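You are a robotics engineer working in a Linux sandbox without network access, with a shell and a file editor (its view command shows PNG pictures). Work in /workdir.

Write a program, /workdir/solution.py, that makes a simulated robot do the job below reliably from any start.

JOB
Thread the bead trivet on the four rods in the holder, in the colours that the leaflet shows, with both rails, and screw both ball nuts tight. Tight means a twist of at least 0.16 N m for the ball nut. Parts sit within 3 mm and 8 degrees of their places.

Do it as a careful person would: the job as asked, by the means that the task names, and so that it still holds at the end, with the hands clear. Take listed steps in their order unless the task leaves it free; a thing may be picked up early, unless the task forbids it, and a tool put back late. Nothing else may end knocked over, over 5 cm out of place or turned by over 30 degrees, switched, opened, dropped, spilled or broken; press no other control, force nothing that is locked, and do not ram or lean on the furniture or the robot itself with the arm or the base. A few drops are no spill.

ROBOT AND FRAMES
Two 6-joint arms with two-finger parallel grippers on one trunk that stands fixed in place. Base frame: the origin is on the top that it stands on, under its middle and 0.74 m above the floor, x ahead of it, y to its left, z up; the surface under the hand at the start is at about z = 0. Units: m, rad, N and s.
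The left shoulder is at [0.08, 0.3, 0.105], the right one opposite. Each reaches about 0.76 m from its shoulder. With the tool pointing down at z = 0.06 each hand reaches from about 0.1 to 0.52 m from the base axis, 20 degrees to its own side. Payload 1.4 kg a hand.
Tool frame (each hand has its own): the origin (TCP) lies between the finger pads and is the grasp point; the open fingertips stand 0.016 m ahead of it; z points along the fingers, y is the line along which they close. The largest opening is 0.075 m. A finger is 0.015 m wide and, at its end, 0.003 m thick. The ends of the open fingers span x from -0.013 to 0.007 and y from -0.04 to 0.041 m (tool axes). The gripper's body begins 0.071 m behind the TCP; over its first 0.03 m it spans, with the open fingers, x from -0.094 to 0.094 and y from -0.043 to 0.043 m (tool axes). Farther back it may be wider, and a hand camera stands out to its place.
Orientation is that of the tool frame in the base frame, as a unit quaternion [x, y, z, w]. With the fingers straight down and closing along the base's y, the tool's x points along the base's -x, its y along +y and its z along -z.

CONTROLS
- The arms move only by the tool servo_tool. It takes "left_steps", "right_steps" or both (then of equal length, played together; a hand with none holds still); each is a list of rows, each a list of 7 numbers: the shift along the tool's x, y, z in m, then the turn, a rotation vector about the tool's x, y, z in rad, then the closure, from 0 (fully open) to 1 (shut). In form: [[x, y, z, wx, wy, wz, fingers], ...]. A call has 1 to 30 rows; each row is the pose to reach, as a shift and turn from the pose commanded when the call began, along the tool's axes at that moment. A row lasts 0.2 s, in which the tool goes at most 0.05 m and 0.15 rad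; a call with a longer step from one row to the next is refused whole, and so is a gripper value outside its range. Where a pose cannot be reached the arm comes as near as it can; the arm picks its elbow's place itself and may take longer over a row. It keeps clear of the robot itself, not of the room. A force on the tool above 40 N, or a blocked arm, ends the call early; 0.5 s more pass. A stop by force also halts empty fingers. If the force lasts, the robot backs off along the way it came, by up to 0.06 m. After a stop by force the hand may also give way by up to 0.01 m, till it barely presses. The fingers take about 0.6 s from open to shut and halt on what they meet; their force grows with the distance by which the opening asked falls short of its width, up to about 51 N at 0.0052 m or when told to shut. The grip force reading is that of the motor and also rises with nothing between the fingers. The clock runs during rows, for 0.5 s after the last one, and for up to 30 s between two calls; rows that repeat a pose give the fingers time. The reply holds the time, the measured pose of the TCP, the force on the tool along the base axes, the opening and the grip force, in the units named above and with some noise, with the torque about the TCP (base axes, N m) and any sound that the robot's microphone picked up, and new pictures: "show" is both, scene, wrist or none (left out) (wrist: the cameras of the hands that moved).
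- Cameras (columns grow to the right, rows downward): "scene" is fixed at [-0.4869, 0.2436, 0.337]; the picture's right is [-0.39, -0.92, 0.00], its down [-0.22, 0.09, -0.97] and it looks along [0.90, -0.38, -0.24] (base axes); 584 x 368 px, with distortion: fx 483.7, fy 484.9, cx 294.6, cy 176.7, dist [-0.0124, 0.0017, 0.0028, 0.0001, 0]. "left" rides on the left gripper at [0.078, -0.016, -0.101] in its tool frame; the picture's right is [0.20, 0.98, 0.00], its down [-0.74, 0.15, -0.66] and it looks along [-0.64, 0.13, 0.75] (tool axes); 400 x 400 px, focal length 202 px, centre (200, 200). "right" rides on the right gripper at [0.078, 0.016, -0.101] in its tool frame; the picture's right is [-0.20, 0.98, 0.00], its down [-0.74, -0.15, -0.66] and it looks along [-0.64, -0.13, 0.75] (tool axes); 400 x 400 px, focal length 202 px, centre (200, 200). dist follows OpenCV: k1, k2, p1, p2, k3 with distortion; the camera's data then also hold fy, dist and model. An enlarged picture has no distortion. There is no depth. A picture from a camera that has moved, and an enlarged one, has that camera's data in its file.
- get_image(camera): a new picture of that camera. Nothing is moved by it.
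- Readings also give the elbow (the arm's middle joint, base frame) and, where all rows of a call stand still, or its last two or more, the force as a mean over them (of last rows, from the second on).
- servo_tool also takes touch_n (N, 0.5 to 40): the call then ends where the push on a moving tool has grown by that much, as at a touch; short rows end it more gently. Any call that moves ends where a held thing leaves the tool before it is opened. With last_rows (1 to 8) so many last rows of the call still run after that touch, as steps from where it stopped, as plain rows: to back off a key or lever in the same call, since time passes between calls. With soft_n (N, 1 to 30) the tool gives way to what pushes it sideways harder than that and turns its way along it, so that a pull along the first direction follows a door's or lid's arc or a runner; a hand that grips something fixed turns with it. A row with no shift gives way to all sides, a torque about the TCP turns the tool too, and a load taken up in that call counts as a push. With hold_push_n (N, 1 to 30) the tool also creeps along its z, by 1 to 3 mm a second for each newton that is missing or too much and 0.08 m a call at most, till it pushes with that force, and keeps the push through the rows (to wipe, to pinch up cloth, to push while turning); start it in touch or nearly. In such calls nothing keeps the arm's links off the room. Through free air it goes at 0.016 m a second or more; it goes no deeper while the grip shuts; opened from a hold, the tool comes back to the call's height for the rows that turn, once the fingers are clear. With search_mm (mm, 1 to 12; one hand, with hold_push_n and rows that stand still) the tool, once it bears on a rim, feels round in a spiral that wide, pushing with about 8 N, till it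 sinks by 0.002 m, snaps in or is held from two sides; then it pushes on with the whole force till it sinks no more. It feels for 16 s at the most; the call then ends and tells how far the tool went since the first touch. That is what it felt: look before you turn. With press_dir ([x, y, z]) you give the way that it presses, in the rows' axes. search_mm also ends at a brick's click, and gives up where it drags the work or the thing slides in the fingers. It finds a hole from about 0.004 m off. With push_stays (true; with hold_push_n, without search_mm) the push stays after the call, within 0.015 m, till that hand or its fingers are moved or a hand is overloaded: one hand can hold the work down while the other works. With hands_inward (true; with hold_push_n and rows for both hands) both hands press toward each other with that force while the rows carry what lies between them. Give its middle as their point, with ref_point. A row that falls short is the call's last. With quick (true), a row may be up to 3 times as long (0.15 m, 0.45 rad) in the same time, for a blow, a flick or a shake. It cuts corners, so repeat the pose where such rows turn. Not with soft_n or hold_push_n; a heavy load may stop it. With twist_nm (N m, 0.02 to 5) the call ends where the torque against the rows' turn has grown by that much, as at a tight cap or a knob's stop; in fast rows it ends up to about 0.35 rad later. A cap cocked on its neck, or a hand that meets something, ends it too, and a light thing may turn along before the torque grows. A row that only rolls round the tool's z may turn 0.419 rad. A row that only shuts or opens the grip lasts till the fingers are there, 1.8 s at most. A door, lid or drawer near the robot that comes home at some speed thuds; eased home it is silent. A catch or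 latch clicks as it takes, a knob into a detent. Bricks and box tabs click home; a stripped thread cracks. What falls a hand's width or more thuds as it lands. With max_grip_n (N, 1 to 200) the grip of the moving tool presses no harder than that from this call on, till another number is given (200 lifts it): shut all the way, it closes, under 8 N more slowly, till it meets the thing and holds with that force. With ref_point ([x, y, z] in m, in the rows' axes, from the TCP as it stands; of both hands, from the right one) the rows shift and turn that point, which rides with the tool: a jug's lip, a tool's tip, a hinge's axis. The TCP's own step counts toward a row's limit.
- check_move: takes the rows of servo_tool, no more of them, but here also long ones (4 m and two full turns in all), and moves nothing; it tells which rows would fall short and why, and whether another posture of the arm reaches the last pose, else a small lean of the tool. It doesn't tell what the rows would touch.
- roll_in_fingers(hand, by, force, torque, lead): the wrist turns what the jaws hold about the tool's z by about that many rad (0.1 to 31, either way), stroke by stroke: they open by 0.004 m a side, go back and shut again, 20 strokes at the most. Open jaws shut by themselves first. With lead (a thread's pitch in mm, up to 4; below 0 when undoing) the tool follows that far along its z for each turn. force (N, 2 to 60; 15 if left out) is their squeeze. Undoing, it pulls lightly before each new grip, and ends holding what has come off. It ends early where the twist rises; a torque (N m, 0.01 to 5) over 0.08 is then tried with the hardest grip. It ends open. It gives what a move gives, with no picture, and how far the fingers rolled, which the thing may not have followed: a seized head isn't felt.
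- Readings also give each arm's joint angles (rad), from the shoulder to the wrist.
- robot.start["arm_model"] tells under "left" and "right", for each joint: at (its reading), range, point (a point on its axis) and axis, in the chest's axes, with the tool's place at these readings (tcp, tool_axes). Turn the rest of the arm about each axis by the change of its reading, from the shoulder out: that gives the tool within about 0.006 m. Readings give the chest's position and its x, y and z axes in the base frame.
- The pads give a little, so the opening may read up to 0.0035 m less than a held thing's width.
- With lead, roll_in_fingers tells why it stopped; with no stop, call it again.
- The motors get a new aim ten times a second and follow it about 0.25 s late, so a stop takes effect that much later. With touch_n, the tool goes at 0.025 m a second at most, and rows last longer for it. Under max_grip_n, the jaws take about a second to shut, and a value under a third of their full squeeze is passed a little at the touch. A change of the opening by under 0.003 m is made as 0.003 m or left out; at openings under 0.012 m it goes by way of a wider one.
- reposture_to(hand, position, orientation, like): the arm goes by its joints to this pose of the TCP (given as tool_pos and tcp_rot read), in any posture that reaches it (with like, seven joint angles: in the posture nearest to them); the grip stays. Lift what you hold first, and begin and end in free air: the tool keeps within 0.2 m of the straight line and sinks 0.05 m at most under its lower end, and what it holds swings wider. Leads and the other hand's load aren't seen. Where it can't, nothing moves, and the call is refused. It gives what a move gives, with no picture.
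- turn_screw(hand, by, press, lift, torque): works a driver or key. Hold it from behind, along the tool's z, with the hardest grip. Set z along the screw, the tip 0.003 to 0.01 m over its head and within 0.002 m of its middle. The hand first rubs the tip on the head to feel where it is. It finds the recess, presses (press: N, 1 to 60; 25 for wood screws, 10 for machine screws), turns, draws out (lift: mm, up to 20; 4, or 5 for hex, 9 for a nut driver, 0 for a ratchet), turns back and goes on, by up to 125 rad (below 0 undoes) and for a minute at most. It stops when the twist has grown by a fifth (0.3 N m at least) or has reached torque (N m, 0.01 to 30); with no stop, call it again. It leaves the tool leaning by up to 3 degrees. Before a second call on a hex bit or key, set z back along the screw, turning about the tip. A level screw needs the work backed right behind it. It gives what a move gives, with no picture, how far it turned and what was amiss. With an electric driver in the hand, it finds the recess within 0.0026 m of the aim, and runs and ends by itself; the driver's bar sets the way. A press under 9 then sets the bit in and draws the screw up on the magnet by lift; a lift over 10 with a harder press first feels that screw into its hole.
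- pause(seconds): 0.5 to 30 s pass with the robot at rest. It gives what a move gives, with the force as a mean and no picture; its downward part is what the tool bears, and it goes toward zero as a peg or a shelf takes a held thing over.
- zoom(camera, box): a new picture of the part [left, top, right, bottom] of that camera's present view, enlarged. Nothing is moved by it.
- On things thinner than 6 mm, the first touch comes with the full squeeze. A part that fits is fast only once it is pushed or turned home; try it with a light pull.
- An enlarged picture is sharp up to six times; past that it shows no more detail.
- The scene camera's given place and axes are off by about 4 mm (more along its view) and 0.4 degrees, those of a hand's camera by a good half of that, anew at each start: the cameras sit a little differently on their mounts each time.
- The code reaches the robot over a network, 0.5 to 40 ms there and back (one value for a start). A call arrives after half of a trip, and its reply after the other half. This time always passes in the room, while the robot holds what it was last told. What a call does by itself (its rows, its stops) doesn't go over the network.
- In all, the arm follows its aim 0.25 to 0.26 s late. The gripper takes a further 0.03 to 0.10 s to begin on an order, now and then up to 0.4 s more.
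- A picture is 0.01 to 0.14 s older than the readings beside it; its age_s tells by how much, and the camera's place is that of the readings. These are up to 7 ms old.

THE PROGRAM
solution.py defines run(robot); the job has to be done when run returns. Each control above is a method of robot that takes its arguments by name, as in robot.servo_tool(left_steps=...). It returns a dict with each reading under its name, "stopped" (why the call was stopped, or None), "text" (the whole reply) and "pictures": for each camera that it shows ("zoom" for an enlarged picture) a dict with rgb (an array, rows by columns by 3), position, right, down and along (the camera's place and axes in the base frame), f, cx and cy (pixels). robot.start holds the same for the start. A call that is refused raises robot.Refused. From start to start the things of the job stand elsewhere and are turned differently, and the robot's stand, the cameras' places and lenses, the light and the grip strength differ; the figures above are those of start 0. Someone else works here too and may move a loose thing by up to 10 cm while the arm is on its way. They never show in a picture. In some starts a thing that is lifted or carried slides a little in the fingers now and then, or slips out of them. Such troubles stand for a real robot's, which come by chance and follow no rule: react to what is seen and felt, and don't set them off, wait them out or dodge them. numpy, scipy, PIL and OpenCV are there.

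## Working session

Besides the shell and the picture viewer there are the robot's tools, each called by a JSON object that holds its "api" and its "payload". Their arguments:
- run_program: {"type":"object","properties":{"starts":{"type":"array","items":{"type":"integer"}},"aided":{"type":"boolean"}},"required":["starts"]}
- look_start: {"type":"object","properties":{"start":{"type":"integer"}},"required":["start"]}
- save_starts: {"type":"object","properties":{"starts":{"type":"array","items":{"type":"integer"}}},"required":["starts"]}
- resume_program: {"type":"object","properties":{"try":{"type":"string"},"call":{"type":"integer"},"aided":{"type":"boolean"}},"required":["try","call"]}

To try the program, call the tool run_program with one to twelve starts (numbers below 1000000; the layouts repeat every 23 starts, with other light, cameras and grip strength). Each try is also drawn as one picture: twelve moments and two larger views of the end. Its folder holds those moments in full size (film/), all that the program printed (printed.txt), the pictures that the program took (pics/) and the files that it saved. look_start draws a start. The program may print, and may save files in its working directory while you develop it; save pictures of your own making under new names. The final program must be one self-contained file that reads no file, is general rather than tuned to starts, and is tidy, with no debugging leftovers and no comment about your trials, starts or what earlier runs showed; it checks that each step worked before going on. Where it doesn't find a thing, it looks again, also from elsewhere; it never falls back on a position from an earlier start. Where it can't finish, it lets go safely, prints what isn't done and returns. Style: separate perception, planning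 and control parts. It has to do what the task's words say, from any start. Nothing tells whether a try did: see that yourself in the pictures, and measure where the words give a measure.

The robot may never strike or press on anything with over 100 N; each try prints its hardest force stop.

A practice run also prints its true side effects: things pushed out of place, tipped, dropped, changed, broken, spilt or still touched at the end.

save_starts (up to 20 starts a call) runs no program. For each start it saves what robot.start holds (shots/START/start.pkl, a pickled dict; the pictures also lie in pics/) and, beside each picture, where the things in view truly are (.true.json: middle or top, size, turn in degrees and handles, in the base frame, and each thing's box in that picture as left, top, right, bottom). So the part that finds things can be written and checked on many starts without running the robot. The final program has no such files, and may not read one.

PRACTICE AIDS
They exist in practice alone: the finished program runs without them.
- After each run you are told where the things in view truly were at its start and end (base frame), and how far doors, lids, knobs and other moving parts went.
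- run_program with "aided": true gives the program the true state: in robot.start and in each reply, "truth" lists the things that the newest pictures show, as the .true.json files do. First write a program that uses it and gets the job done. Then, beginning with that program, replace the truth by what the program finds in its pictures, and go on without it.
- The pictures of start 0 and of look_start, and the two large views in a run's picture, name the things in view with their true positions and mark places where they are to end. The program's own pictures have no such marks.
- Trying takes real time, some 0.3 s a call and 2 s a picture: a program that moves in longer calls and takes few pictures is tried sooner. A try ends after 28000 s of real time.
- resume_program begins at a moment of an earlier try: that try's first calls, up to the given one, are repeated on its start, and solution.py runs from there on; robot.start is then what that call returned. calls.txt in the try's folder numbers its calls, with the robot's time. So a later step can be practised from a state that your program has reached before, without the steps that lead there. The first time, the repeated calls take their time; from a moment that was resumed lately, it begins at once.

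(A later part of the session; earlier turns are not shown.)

```bash
cd /workdir; cat src/22_balls.py src/24_calibrate.py src/26_patterns.py
```

```text
# ---------------------------------------------------------------- beads and ball nuts

BEARINGS, SIZES = 64, np.linspace(0.4, 1.6, 97)
LOOKS = [("pink", [0.88, 0.3, -0.35], [0.11, 0.09, 0.12]), ("purple", [0.35, 0.6, -0.47], [0.09, 0.12, 0.12]),
         ("teal", [-0.75, 0.0, -0.25], [0.16, 0.06, 0.12]), ("nut", [0.33, -0.28, -0.42], [0.08, 0.07, 0.07]),
         ("cream", [0.07, -0.22, -0.06], [0.05, 0.07, 0.06]), ("cream", [0.13, -0.31, -0.22], [0.04, 0.045, 0.06]),
         ("", [0.3, -0.52, -0.17], [0.06, 0.08, 0.08])]


@dataclass(eq=False)
class Ball:
    """The round outline of a bead or nut in one view."""
    view: View
    ray: np.ndarray
    angle: float
    support: float
    kind: str

    @property
    def radius(self):
        return NUT_RADIUS if self.kind == "nut" else BEAD_RADIUS

    @property
    def height(self):
        return NUT_DEPTH if self.kind == "nut" else TRAY_HEIGHT + BEAD_HEIGHT / 2

    @property
    def local(self):
        """The middle in the camera's frame, as the outline's size gives it."""
        return self.ray * self.radius / np.sin(self.angle)

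    @property
    def place(self):
        """The middle in the base frame, if the ball lies on the table or on a tray."""
        return self.view.ground(self.ray, self.height)[0]

    @property
    def distance(self):
        return self.view.ground(self.ray, self.height)[1]

    @property
    def excess(self):
        """How much larger the outline is than that of such a ball lying there, as a share."""
        return np.sin(self.angle) * self.distance / self.radius - 1


def cone(ray, angles, count):
    """Directions round rays: an axis of `count` bearings, then one for the angles."""
    first = unit(np.cross(ray, [0.0, 1.0, 0.0]))
    across = ring(count) @ np.stack([first, np.cross(ray, first)], -2)
    angles = np.asarray(angles)[..., None, :, None]
    return np.cos(angles) * ray[..., None, None, :] + np.sin(angles) * across[..., None, :], across


def outline_edges(view, ray, angle):
    """Edge strength round a guessed outline by bearing and size, and how far each bearing counts."""
    directions, across = cone(ray, angle * SIZES, BEARINGS)
    pixels = view.pixels(directions)
    colours = view.sample(view.lab, pixels)
    blur, modes = (0.6, max(1.2, 40 / (view.focal * angle)), 0), ("wrap", "nearest", "nearest")
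    radial, around = (np.linalg.norm(ndimage.gaussian_filter(colours, blur, order, mode=modes), axis=2)
                      for order in ((0, 1, 0), (1, 0, 0)))
    radial, around = radial / (SIZES[1] - SIZES[0]), around * BEARINGS / (2 * np.pi)
    lit = np.clip(1.2 + 2.5 * across @ view.pose[2, :3], 0.1, 1.0)
    return radial, around, lit, view.shows(pixels[:, len(SIZES) // 2]), across


def fit_outline(view, ray, angle, reach=0.36, growth=0.2):
    """Fits a ball's outline near a guessed one; its lit upper side counts most."""
    design, bearings = np.c_[ring(BEARINGS), np.ones(BEARINGS)], np.arange(BEARINGS)
    for spread in ((reach, growth), (0.09, 0.06), None, None):
        radial, around, lit, seen, across = outline_edges(view, ray, angle)
        if (lit * seen).sum() < 12:
            return None
        if spread:
            shifts, sizes = np.linspace(-1, 1, 15) * spread[0], 1 + np.linspace(-1, 1, 11) * spread[1]
            tries = np.array(np.meshgrid(shifts, shifts, sizes)).reshape(3, -1).T
            votes = np.sqrt(np.maximum(radial - 1.5 * around, 0)) * (lit * seen)[:, None]
            cells = np.clip(np.round((tries @ design.T - SIZES[0]) / (SIZES[1] - SIZES[0])), 0, len(SIZES) - 1)
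            answer = tries[votes[bearings, cells.astype(int)].sum(1).argmax()]
        else:
            offsets, strength = crest(radial, len(SIZES) // 2, 8)
            sizes = 1 + offsets * (SIZES[1] - SIZES[0])
            trust = lit * seen * np.minimum(strength / np.percentile(strength[seen], 70), 1.0)
            answer = np.array([0.0, 0.0, 1.0])
            for scale in (0.04, 0.03, 0.02, 0.02):
                weights = trust / (1 + ((sizes - design @ answer) / scale) ** 2)
                answer = np.linalg.lstsq(design * weights[:, None], sizes * weights, rcond=None)[0]
        ray = unit(ray + angle * (answer[0] * across[0] + answer[1] * across[BEARINGS // 4]))
        angle = angle * np.clip(answer[2], 0.7, 1.3)
    fitting = np.abs(sizes - design @ answer) < 0.025 + 0.25 / (angle * view.focal)
    fitting &= around[:, len(SIZES) // 2] < 0.3 * strength
    support = (fitting * lit * seen).sum() / max((lit * seen).sum(), 0.7 * lit.sum())
    return Ball(view, ray, angle, support, name_colour(ball_colour(view, ray, angle)))


def name_colour(rgb):
    """The kind of part that has this colour, or "" if none has."""
    look = np.r_[tint(rgb), 0.3 * np.log(rgb[1] + 0.04)]
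    gap, kind = min((np.linalg.norm((look - usual) / spread), kind) for kind, usual, spread in LOOKS)
    return kind if gap < 4.5 else ""


def ball_colour(view, ray, angle):
    pixels = view.pixels(cone(ray, angle * np.array([0.35, 0.55, 0.75]), 16)[0]).reshape(-1, 2)
    seen = view.shows(pixels)
    return np.median(view.sample(view.rgb, pixels[seen] if seen.sum() > 8 else pixels), 0)


def find_balls(view, scales=(0.85, 1.0, 1.18)):
    """Outlines of everything in the view that looks like a ball of a bead's size on the table."""
    step = max(2, int(view.focal / 130))
    grid = view.grid(step)
    rays = view.rays(grid)
    distance = view.ground(rays, BEAD_RADIUS)[1]
    likely = (distance < 0.75) & view.shows(grid)
    smooth = cv2.GaussianBlur(view.lab, (0, 0), 0.4 * step)
    scores = np.zeros((len(scales),) + likely.shape)
    for score, scale in zip(scores, scales):
        angles = (scale * BEAD_RADIUS / distance[likely])[:, None] * [0.65, 1.35]
        colours = view.sample(smooth, view.pixels(cone(rays[likely], angles, 12)[0]))
        inside = np.median(colours[:, :, 0], 1, keepdims=True)
        contrast = np.sort(np.linalg.norm(colours[:, :, 1] - inside, axis=2), 1)
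        mottle = np.sort(np.linalg.norm(colours[:, :, 0] - inside, axis=2), 1)
        score[likely] = contrast[:, 1:5].mean(1) - mottle[:, 6:9].mean(1)
    best = scores.max(0)
    peaks = np.argwhere((best == ndimage.maximum_filter(best, 7)) & (best > 2.0))
    balls = []
    for row, column in sorted(map(tuple, peaks), key=lambda at: -best[at])[:40]:
        angle = scales[scores[:, row, column].argmax()] * BEAD_RADIUS / distance[row, column]
        ray = rays[row, column]
        if name_colour(ball_colour(view, ray, angle)) and all(angle_between(ray, b.ray) > angle for b in balls):
            ball = fit_outline(view, ray, angle)
            if ball and ball.kind and ball.support > 0.62:
                balls.append(ball)
    return balls


# ---------------------------------------------------------------- self-calibration on fingertips and beads

def find_mount(views):
    """Where the camera sits on the hand, from the tips of the fingers: all that stays dark in every view."""
    view, nominal = views[0], views[0].calibration.nominal_mount
    brightest = np.sort([v.lab[..., 0] for v in views], 0)[-2]
    steps = np.arange(-10, 10, 0.125)
    tips, rays = np.array([FINGERTIP * [1, sign, 1] + [0, sign * view.opening / 2, 0] for sign in (-1, 1)]), []
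    for tip in tips:
        end, root = view.pixels(carry(inverse(nominal), [tip, tip - [0.005, 0, 0.01]]))
        ahead = unit(end - root)
        grid = end + steps[:, None, None] * ahead + steps[:, None] * ahead[::-1] * [1, -1]
        patch = view.sample(brightest, grid)
        dark = patch < (np.percentile(patch, 3) + np.percentile(patch, 70)) / 2
        length = np.argmin(np.r_[dark.sum(1) > 8, False])
        if not 16 < length < len(steps):
            return nominal
        rays.append(nominal[:3, :3] @ view.rays(grid[length - 12:length][dark[length - 12:length]].mean(0)))
    across = np.eye(3) - np.einsum("ni,nj->nij", rays, rays)
    place = np.linalg.solve(across.sum(0), np.einsum("nij,nj->i", across, tips))
    return frame(nominal[:3, :3], place) if np.linalg.norm(place - nominal[:3, 3]) < 0.012 else nominal


def group(balls, gap):
    """Sorts sightings into one list for each ball, the nearest sighting first."""
    groups = []
    for ball in sorted(balls, key=lambda b: b.distance):
        fitting = [g for g in groups if g[0].kind == ball.kind and all(b.view is not ball.view for b in g)]
        gaps = [np.linalg.norm(g[0].place - ball.place) for g in fitting]
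        if gaps and min(gaps) < gap:
            fitting[int(np.argmin(gaps))].append(ball)
        else:
            groups.append([ball])
    return groups


def rough_turn(calibration, beads):
    """The offsets of the wrist joints under which sightings from different postures coincide best."""
    views = list({id(b.view): b.view for b in beads}.values())
    joints, view_of = np.array([v.joints for v in views]), [views.index(b.view) for b in beads]
    rays = np.array([b.ray for b in beads])
    ranges = np.array([np.linalg.norm(b.local) for b in beads])
    kinds = np.array([b.kind for b in beads])
    apart = cdist(joints[view_of], joints[view_of]) > 0.1
    first, second = np.nonzero(np.triu(apart & (kinds[:, None] == kinds)))
    steps = np.radians(np.arange(-7.5, 7.6, 1.25))
    turns = np.array(np.meshgrid(steps, steps, steps)).reshape(3, -1).T
    cameras = (calibration.chain.forward(joints + np.c_[0 * turns, turns][:, None]) @ calibration.mount)[:, view_of]
    origins, directions = cameras[..., :3, 3], (cameras[..., :3, :3] @ rays[:, :, None])[..., 0]
    distances = (beads[0].height - origins[..., 2]) / np.minimum(directions[..., 2], -1e-3)
    places = origins + directions * distances[..., None]
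    sized = 1 / (1 + ((distances / ranges - 1) / 0.06) ** 2)
    gaps = np.linalg.norm(places[:, first] - places[:, second], axis=2) / (ranges[first] + ranges[second])
    score = (np.exp(-0.5 * (gaps / 0.015) ** 2) * sized[:, first] * sized[:, second]).sum(1) + sized.sum(1)
    return turns[score.argmax()]


def adjust(calibrations, tracks):
    """Refines the calibrations together with the places of the beads; returns the misfit in rad."""
    sightings = [(ball, k) for k, track in enumerate(tracks) for ball in track]
    views = list({id(ball.view): ball.view for ball, _ in sightings}.values())
    view_of = np.array([views.index(ball.view) for ball, _ in sightings])
    track_of = np.array([k for _, k in sightings])
    rays, angles = np.array([b.ray for b, _ in sightings]), np.array([b.angle for b, _ in sightings])
    places, joints = np.array([track[0].place for track in tracks]), np.array([v.joints for v in views])
    owner = np.array([calibrations.index(v.calibration) for v in views])
    count = len(calibrations) * len(Calibration.SPREAD)

    def misfit(x):
        values = x[:count].reshape(len(calibrations), -1) * Calibration.SPREAD
        cameras = np.array([c.camera(joints, v) for c, v in zip(calibrations, values)])
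        cameras = cameras[owner, np.arange(len(views))][view_of]
        beads = places + np.c_[x[count:].reshape(-1, 2) * 0.01, np.zeros(len(places))]
        local = np.einsum("nji,nj->ni", cameras[:, :3, :3], beads[track_of] - cameras[:, :3, 3])
        size = np.sin(angles) * np.linalg.norm(local, axis=1) / BEAD_RADIUS - 1
        errors = np.r_[(unit(local) - rays).ravel() / 0.003, (size + 0.03) / 0.05]
        return np.r_[errors / (1 + errors ** 2 / 4) ** 0.25, x[:count]]

    start = np.r_[np.ravel([c.values / c.SPREAD for c in calibrations]), np.zeros(2 * len(tracks))]
    answer = least_squares(misfit, start, max_nfev=12)
    for calibration, values in zip(calibrations, answer.x[:count].reshape(len(calibrations), -1)):
        calibration.values = values * calibration.SPREAD
    return 0.003 * np.median(np.linalg.norm(answer.fun[:rays.size].reshape(-1, 3), axis=1))


def common_shift(first, second):
    """The shift that lays most beads of the second list on beads of their colour in the first."""
    shifts = np.array([a.place - b.place for a in first for b in second if a.kind == b.kind] + [np.zeros(3)])
    shifts = shifts[np.linalg.norm(shifts, axis=1) < 0.06]
    votes = np.exp(-0.5 * (np.linalg.norm(shifts[:, None] - shifts, axis=2) / 0.01) ** 2)
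    best = votes[votes.sum(1).argmax()]
    return best @ shifts / best.sum()


def calibrate(calibrations, balls):
    """Finds how both arms err from beads seen in several postures; returns the misfit in rad."""
    def tracks(sightings, gap, least=2):
        for ball in sightings:
            ball.view.pose = ball.view.calibration.camera(ball.view.joints)
        usable = [b for b in sightings if abs(b.excess) < 0.15 and b.distance < 0.65]
        return [track for track in group(usable, gap) if len(track) >= least]

    beads, maps = [b for b in balls if b.kind in COLOURS], []
    for calibration in calibrations:
        own = [b for b in beads if b.view.calibration is calibration]
        if len(own) < 8:
            return np.inf
        calibration.values = np.r_[np.zeros(3), rough_turn(calibration, own), np.zeros(9)]
        found = tracks(own, 0.022)
        if len(found) < 3:
            return np.inf
        adjust([calibration], found)
        maps.append([track[0] for track in tracks(own, 0.022, 1)])
    shift = common_shift(*maps)
    calibrations[0].values[12:] -= shift / 2
    calibrations[1].values[12:] += shift / 2
    adjust(calibrations, tracks(beads, 0.022))
    return adjust(calibrations, tracks(beads, 0.018))


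# ---------------------------------------------------------------- finding holder, rails and leaflet

WOOD, TABLE, PAPER = range(3)


@dataclass
class Pattern:
    """What a standing thing looks like: groups of probes, each with the surface it should show.

    A probe is one point or several, of which one has to show that surface."""
    groups: list
    anchor: np.ndarray
    period: float

    def match(self, view, poses, stride=1):
        score, placed = 1.0, inverse(view.pose) @ poses
        for surface, probes in self.groups:
            probes = probes[::stride]
            pixels = view.pixels(carry(placed, probes.reshape(-1, 3))).reshape(len(poses), len(probes), -1, 2)
            seen = view.shows(pixels).all(2)
            shown = view.sample(np.ascontiguousarray(view.surfaces[..., surface]), pixels).max(2)
            score = score * (shown * seen).sum(1) / np.maximum(seen.sum(1), 0.85 * len(probes))
        return score

    def search(self, view, count=3, reach=0.85):
        """The best standing places in one view, as (score, pose)."""
        grid = view.grid(2)
        grid = grid[(view.sample(view.surfaces, grid)[..., WOOD] > 0.7) & view.shows(grid)]
        places, distance = view.ground(view.rays(grid), self.anchor[2])
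        places = np.unique(np.round(places[distance < reach, :2] / 0.008), axis=0) * 0.008
        yaws = np.arange(0, self.period, np.radians(10))
        tries = np.c_[np.repeat(places, len(yaws), 0), np.tile(yaws, len(places))]
        if not len(tries):
            return []
        tries = tries[np.argsort(-self.match(view, self.poses(tries), 3))[:400]]
        scores, found = self.match(view, self.poses(tries)), []
        while len(found) < count and scores.max() > 0.15:
            best = tries[scores.argmax()]
            scores[np.linalg.norm(tries[:, :2] - best[:2], axis=1) < 0.05] = 0
            for step in (1.0, 0.5, 0.25):
                near = best + step * np.array([0.005, 0.005, 0.05]) * (np.indices((5, 5, 5)).reshape(3, -1).T - 2)
                weights = self.match(view, self.poses(near))
                best = np.average(near, 0, np.exp((weights - weights.max()) / 0.02))
            found.append((self.match(view, self.poses(best[None]))[0], self.poses(best)))
        return found

    def poses(self, tries):
        return level_frame(*np.moveaxis(tries, -1, 0)) @ frame(None, -self.anchor * [1, 1, 0])


def block_pattern(size, top, inset):
    """A wooden block on the table."""
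    length, width = size[0] / 2, size[1] / 2
    along = np.linspace(-1, 1, 12)

    def round_it(x, y):
        return np.stack([np.stack(np.broadcast_arrays(x, y, z), -1) for z in (-0.004, top + 0.004)], 1)

    inside = np.stack([along * (length - 0.006), (width - inset) * (-1) ** np.arange(12), 0 * along + size[2] * 0.6], -1)
    sides = [round_it(along * length, sign * (width + 0.007)) for sign in (-1, 1)]
    ends = round_it(np.repeat([-1, 1], 3) * (length + 0.011), np.tile([0, -0.7, 0.7], 2) * width)
    return Pattern([(WOOD, inside[:, None]), (TABLE, sides[0]), (TABLE, sides[1]), (TABLE, ends)],
                   np.array([0, 0, size[2] * 0.6]), np.pi)


def leaflet_pattern():
    """The sheet's lower half: two drawings on white paper, with the table before it."""
    across = np.linspace(0.012, SHEET[0] - 0.012, 15)
    drawn = on_sheet(np.linspace(0.235, 0.39, 9), 0.044)
    blank = np.vstack([on_sheet(across, 0.012), on_sheet([0.19, 0.205, 0.06, 0.03], 0.044),
                       on_sheet([0.32, 0.35, 0.38], 0.075)])
    before = on_sheet(across, 0.0) - [0, 0.012, 0]
    return Pattern([(WOOD, drawn[:, None]), (PAPER, blank[:, None]), (TABLE, before[:, None])],
                   drawn.mean(0), 2 * np.pi)


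RAIL_PATTERN = block_pattern(RAIL, RAIL[2], RAIL[1] / 2 - 0.003)
HOLDER_PATTERN = block_pattern(PLATE, PLATE[2] + 0.004, 0.008)
LEAFLET_PATTERN = leaflet_pattern()


def find_standing(pattern, views):
    """Places where the views show the pattern, as (weight of evidence, pose), the surest first."""
    found = [(score, np.linalg.norm(pose[:3, 3] - view.pose[:3, 3]), pose)
             for view in views for score, pose in pattern.search(view) if score > 0.5]
    places = []
    for score, distance, pose in sorted(found, key=lambda f: f[1] / f[0] ** 2):
        same = [place for place in places if np.linalg.norm(place[1][:3, 3] - pose[:3, 3]) < 0.045]
        if same:
            same[0][0] += score ** 6
        else:
            places.append([score ** 6, pose])
    return sorted(map(tuple, places), key=lambda place: -place[0])
```

```bash
cd /workdir; cat src/28_edges.py src/29_looks.py
```

```text
# ---------------------------------------------------------------- exact poses from edges
# An edge point is a row of seven numbers: its place, the edge's direction and how far it is trusted.

def line(start, end, count, trust=1.0):
    start, end = np.array(start, float), np.array(end, float)
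    shares = (np.arange(count)[:, None] + 0.5) / count
    return np.c_[start + shares * (end - start), np.tile(unit(end - start), (count, 1)), np.full(count, trust)]


def loop(points, trust=1.0):
    return np.c_[points, unit(np.roll(points, -1, 0) - np.roll(points, 1, 0)), np.full(len(points), trust)]


def circle(middle, radius, count):
    return loop(middle + radius * np.c_[ring(count), np.zeros(count)])


def rim(size, height, spacing, eye=None, near=False):
    """The level edges of a box at one height: all four, or only those near or far from the eye."""
    edges = [np.zeros((0, 7))]
    for axis, sign in ((0, -1), (0, 1), (1, -1), (1, 1)):
        middle, run = np.array([0.0, 0.0, height]), np.eye(3)[1 - axis] * (size[1 - axis] / 2 - 0.002)
        middle[axis] = sign * size[axis] / 2
        if eye is None or (sign * eye[axis] > size[axis] / 2) == near:
            edges.append(line(middle - run, middle + run, max(5, int(size[1 - axis] / spacing))))
    return np.vstack(edges)


def ball_edges(kind, eye, count=72):
    """The outline of a bead or nut, whose flat ends cut into the sphere."""
    middle, radius = middle_of(kind), width_of(kind) / 2
    sight = eye - middle
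    share = radius / np.linalg.norm(sight)
    first = unit(np.cross(sight, [1e-3, 0.0, 1.0]))
    spokes = ring(count) @ np.array([first, np.cross(unit(sight), first)])
    points = radius * (share * unit(sight) + np.sqrt(max(1 - share ** 2, 0.0)) * spokes)
    height = np.clip(points[:, 2], -middle[2], height_of(kind) - middle[2])
    across = unit(points[:, :2]) * np.sqrt(np.maximum(radius ** 2 - height ** 2, 0.0))[:, None]
    return loop(middle + np.c_[across, height])


def rail_edges(eye):
    holes = [circle([x, 0, RAIL[2]], RAIL_HOLE, 12) for x in ROD_TIPS[:, 0]]
    return np.vstack([rim(RAIL, RAIL[2], 0.004), rim(RAIL, 0.0, 0.008, eye, near=True)] + holes)


def part_edges(kind, eye):
    return rail_edges(eye) if kind == "rail" else ball_edges(kind, eye)


def leaflet_edges(_eye):
    c = leaflet_corners()
    return np.vstack([line(c[0], c[1], 30), line(c[0], c[2], 20), line(c[1], c[3], 20), line(c[2], c[3], 20)])


def holder_edges(stack, eye):
    """The edges of the holder, its rods and the parts on them that show from the eye's place."""
    edges = [rim(PLATE, PLATE[2], 0.006, eye), rim(PLATE, PLATE_FOOT, 0.006, eye, near=True),
             rim(RAIL, SOCKET[2], 0.006)]
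    edges += [circle(SCREW * [sign, 1, 1], SCREW_RADIUS, 12) for sign in (-1, 1)]
    for tip in ROD_TIPS:
        away = unit((tip - eye) * [1, 1, 0])
        for side in np.outer([-1, 1], np.cross(UP, away)) * ROD_RADIUS:
            edges.append(line(tip + side - 0.003 * UP, tip + side - 0.033 * UP, 10))
            edges.append(line(tip + side - 0.033 * UP, tip * [1, 1, 0] + side + 0.03 * UP, 12, 0.7))
        top = circle(tip, TIP_RADIUS, 24)
        edges.append(top[(top[:, :3] - tip) @ away > 0.7 * TIP_RADIUS])
    for part in stack:
        own = eye - part.place
        loose = rim(RAIL, RAIL[2], 0.006) if part.kind == "rail" else ball_edges(part.kind, own, 16)
        edges.append(np.c_[loose[:, :3] + part.place, loose[:, 3:6], np.full(len(loose), 0.15)])
    edges = np.vstack(edges)
    return edges[~hidden(stack, edges[:, :3], eye)]


def hidden(stack, points, eye):
    """Which points of the holder's frame lie behind or inside its rods, its socket or the stack."""
    sight, slack = eye - points, 0.0003
    covered = behind_box(points, sight, box_corners(SOCKET - 2 * slack))
    for tip in ROD_TIPS:
        share = np.clip(((tip - points) * sight)[:, :2].sum(1) / (sight[:, :2] ** 2).sum(1), 0, 1)
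        nearest = points + share[:, None] * sight - tip
        covered |= (np.hypot(*nearest[:, :2].T) < ROD_RADIUS - slack) & (nearest[:, 2] < -slack)
    for part in stack:
        if part.kind == "rail":
            covered |= behind_box(points, sight, box_corners(RAIL - 2 * slack, slack) + part.place)
        else:
            covered |= behind_ball(points, sight, part.middle, width_of(part.kind) / 2 - slack)
    return covered


def behind_ball(points, sight, middle, radius):
    share = np.clip(((middle - points) * sight).sum(1) / (sight ** 2).sum(1), 0, 1)
    return np.linalg.norm(points + share[:, None] * sight - middle, axis=1) < radius


def behind_box(points, sight, box):
    shares = (np.array([box.min(0), box.max(0)])[:, None] - points) / np.where(sight == 0, 1e-9, sight)
    return np.maximum(shares.min(0).max(1), 0) < np.minimum(shares.max(0).min(1), 1)


def edge_profiles(view, pose, edges, reach):
    """For each visible edge point: edge strength across it, its motion in pixels per twist, its trust."""
    placed = inverse(view.pose) @ pose
    points, tangents = edges[:, :3], edges[:, 3:6]
    pixels = view.pixels(carry(placed, points))
    along = unit(view.pixels(carry(placed, points + 1e-4 * tangents)) - pixels)
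    normals = along[:, ::-1] * [1, -1]
    moved = view.pixels(carry(np.array([nudged(placed, 1e-5 * axis) for axis in np.eye(6)]), points))
    motion = np.einsum("kni,ni->nk", moved - pixels, normals) / 1e-5
    seen = view.shows(pixels) & (carry(placed, points)[:, 2] > 0.02)
    offsets = np.arange(-reach * 3, reach * 3 + 1) / 3
    probes = pixels[seen, None] + offsets[:, None] * normals[seen, None]
    colours = np.array([view.sample(view.lab, probes + k * along[seen, None]) for k in (-2, -1, 0, 1, 2)])
    across = np.linalg.norm(ndimage.gaussian_filter1d(colours.mean(0), 1.8, 1, 1, mode="nearest"), axis=2) * 3
    lengthwise = np.linalg.norm(ndimage.gaussian_filter1d(colours[4] - colours[0], 1.8, 1), axis=2) / 4
    return np.maximum(across - lengthwise, 0) * view.shows(probes), motion[seen], edges[seen, 6]


@dataclass
class Fit:
    """A fitted pose, the share of its visible edges that were found, their number and its covariance."""
    pose: np.ndarray
    support: float
    count: int
    covariance: np.ndarray

    def doubt(self, point):
        """How far off a point of the body may be."""
        motion = np.hstack([np.cross(point, np.eye(3)), np.eye(3)])
        return np.sqrt(np.linalg.eigvalsh(motion @ self.covariance @ motion.T).max())


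def fit_edges(views, edges, pose, spread):
    """Fits a body's pose to its edges in the views; spread is how far off it may be, as twists."""
    def profiles(reach):
        now = nudged(pose, scale @ state)
        parts = [edge_profiles(v, now, edges(carry(inverse(now), v.pose[:3, 3])), reach) for v in views]
        strength, motion, trust = (np.concatenate(column) for column in zip(*parts))
        return strength, motion @ scale, trust

    scale = spread if np.ndim(spread) == 2 else np.diag(spread)[:, np.nonzero(spread)[0]]
    random, state = np.random.default_rng(0), np.zeros(scale.shape[1])
    for width in (1.2, 0.4):
        strength, motion, trust = profiles(40)
        if len(motion) < 12:
            return Fit(pose, 0.0, 0, scale @ scale.T)
        votes = np.sqrt(np.minimum(strength, 12.0))
        middle, cloud = np.zeros_like(state), width * np.eye(len(state))
        for blur in (9.0, 6.0, 4.0, 3.0, 2.0, 1.0):
            tries = middle + random.standard_normal((1500, len(state))) @ cloud
            tries[0] = middle
            cells = np.clip(np.round(tries @ motion.T * 3).astype(int) + 120, 0, 240)
            score = ndimage.gaussian_filter1d(votes, blur, 1)[np.arange(len(motion)), cells].mean(1)
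            best = tries[np.argsort(0.01 * ((state + tries) ** 2).sum(1) - score)[:40]]
            middle, cloud = best[:5].mean(0), np.linalg.cholesky(np.cov(best.T) + 1e-6 * np.eye(len(state))).T
        state = state + middle
    for reach in (9, 6, 5):
        strength, motion, trust = profiles(4)
        offsets, height = crest(strength, 12, reach)
        offsets, step = offsets / 3, np.zeros_like(state)
        sharp = trust * np.minimum(height / 3.0, 1.0) * (np.abs(offsets) < (reach - 1) / 3)
        for _ in range(4):
            weights = sharp / (1 + ((offsets - motion @ step) / 0.6) ** 2) / 0.6 ** 2
            normal = motion.T @ (motion * weights[:, None]) + np.eye(len(state))
            step = np.linalg.solve(normal, motion.T @ (weights * offsets) - state)
        state = state + step
    found = (height > 1.0) & (np.abs(offsets - motion @ step) < 0.9)
    return Fit(nudged(pose, scale @ state), trust @ found / max(trust.sum(), 1.0), len(motion),
               scale @ np.linalg.inv(normal) @ scale.T)


# ---------------------------------------------------------------- parts and holder from close by

CELL = 0.01


def outline(kind, pose, view):
    """Points round a part as the view shows it."""
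    if kind == "rail":
        return carry(pose, box_corners(RAIL + 0.001, -0.0005))
    return carry(pose, ball_edges(kind, carry(inverse(pose), view.pose[:3, 3]), 24)[:, :3])


def fit_part(views, kind, pose, shift, turn=(0.0, 0.0, 0.0)):
    """The pose of a part that lies within about that shift and, for a rail, that turn of a guess."""
    spread = np.r_[np.multiply(turn, kind == "rail"), np.broadcast_to(shift, 3)]
    return fit_edges(views, partial(part_edges, kind), pose, spread)


def fit_holder(views, scene, doubt):
    """The holder's pose in the views; doubt is how far the rods' tips may be from where they were last seen."""
    spread = np.diag(np.r_[np.full(3, 1.5 * doubt + 0.002), np.full(3, doubt)])
    spread[3:, :3] = np.cross(ROD_TIPS.mean(0), spread[:3, :3].T).T
    return fit_edges(views, partial(holder_edges, scene.stack()), scene.holder, spread)


def bare_table(views):
    """The cells of the table round which the views show nothing but table."""
    axes = np.arange(0.0, 0.7, CELL), np.arange(-0.7, 0.7, CELL)
    cells = np.stack(np.meshgrid(*axes, [0.0], indexing="ij"), -1)[:, :, 0]
    green, total = np.zeros((2,) + cells.shape[:2])
    for view in views:
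        pixels = view.project(cells)
        weight = view.shows(pixels) / np.linalg.norm(cells - view.pose[:3, 3], axis=-1) ** 4
        green, total = green + weight * view.sample(view.surfaces, pixels)[..., TABLE], total + weight
    return cells[ndimage.distance_transform_edt(green > 0.6 * total) > 3][:, :2]
```

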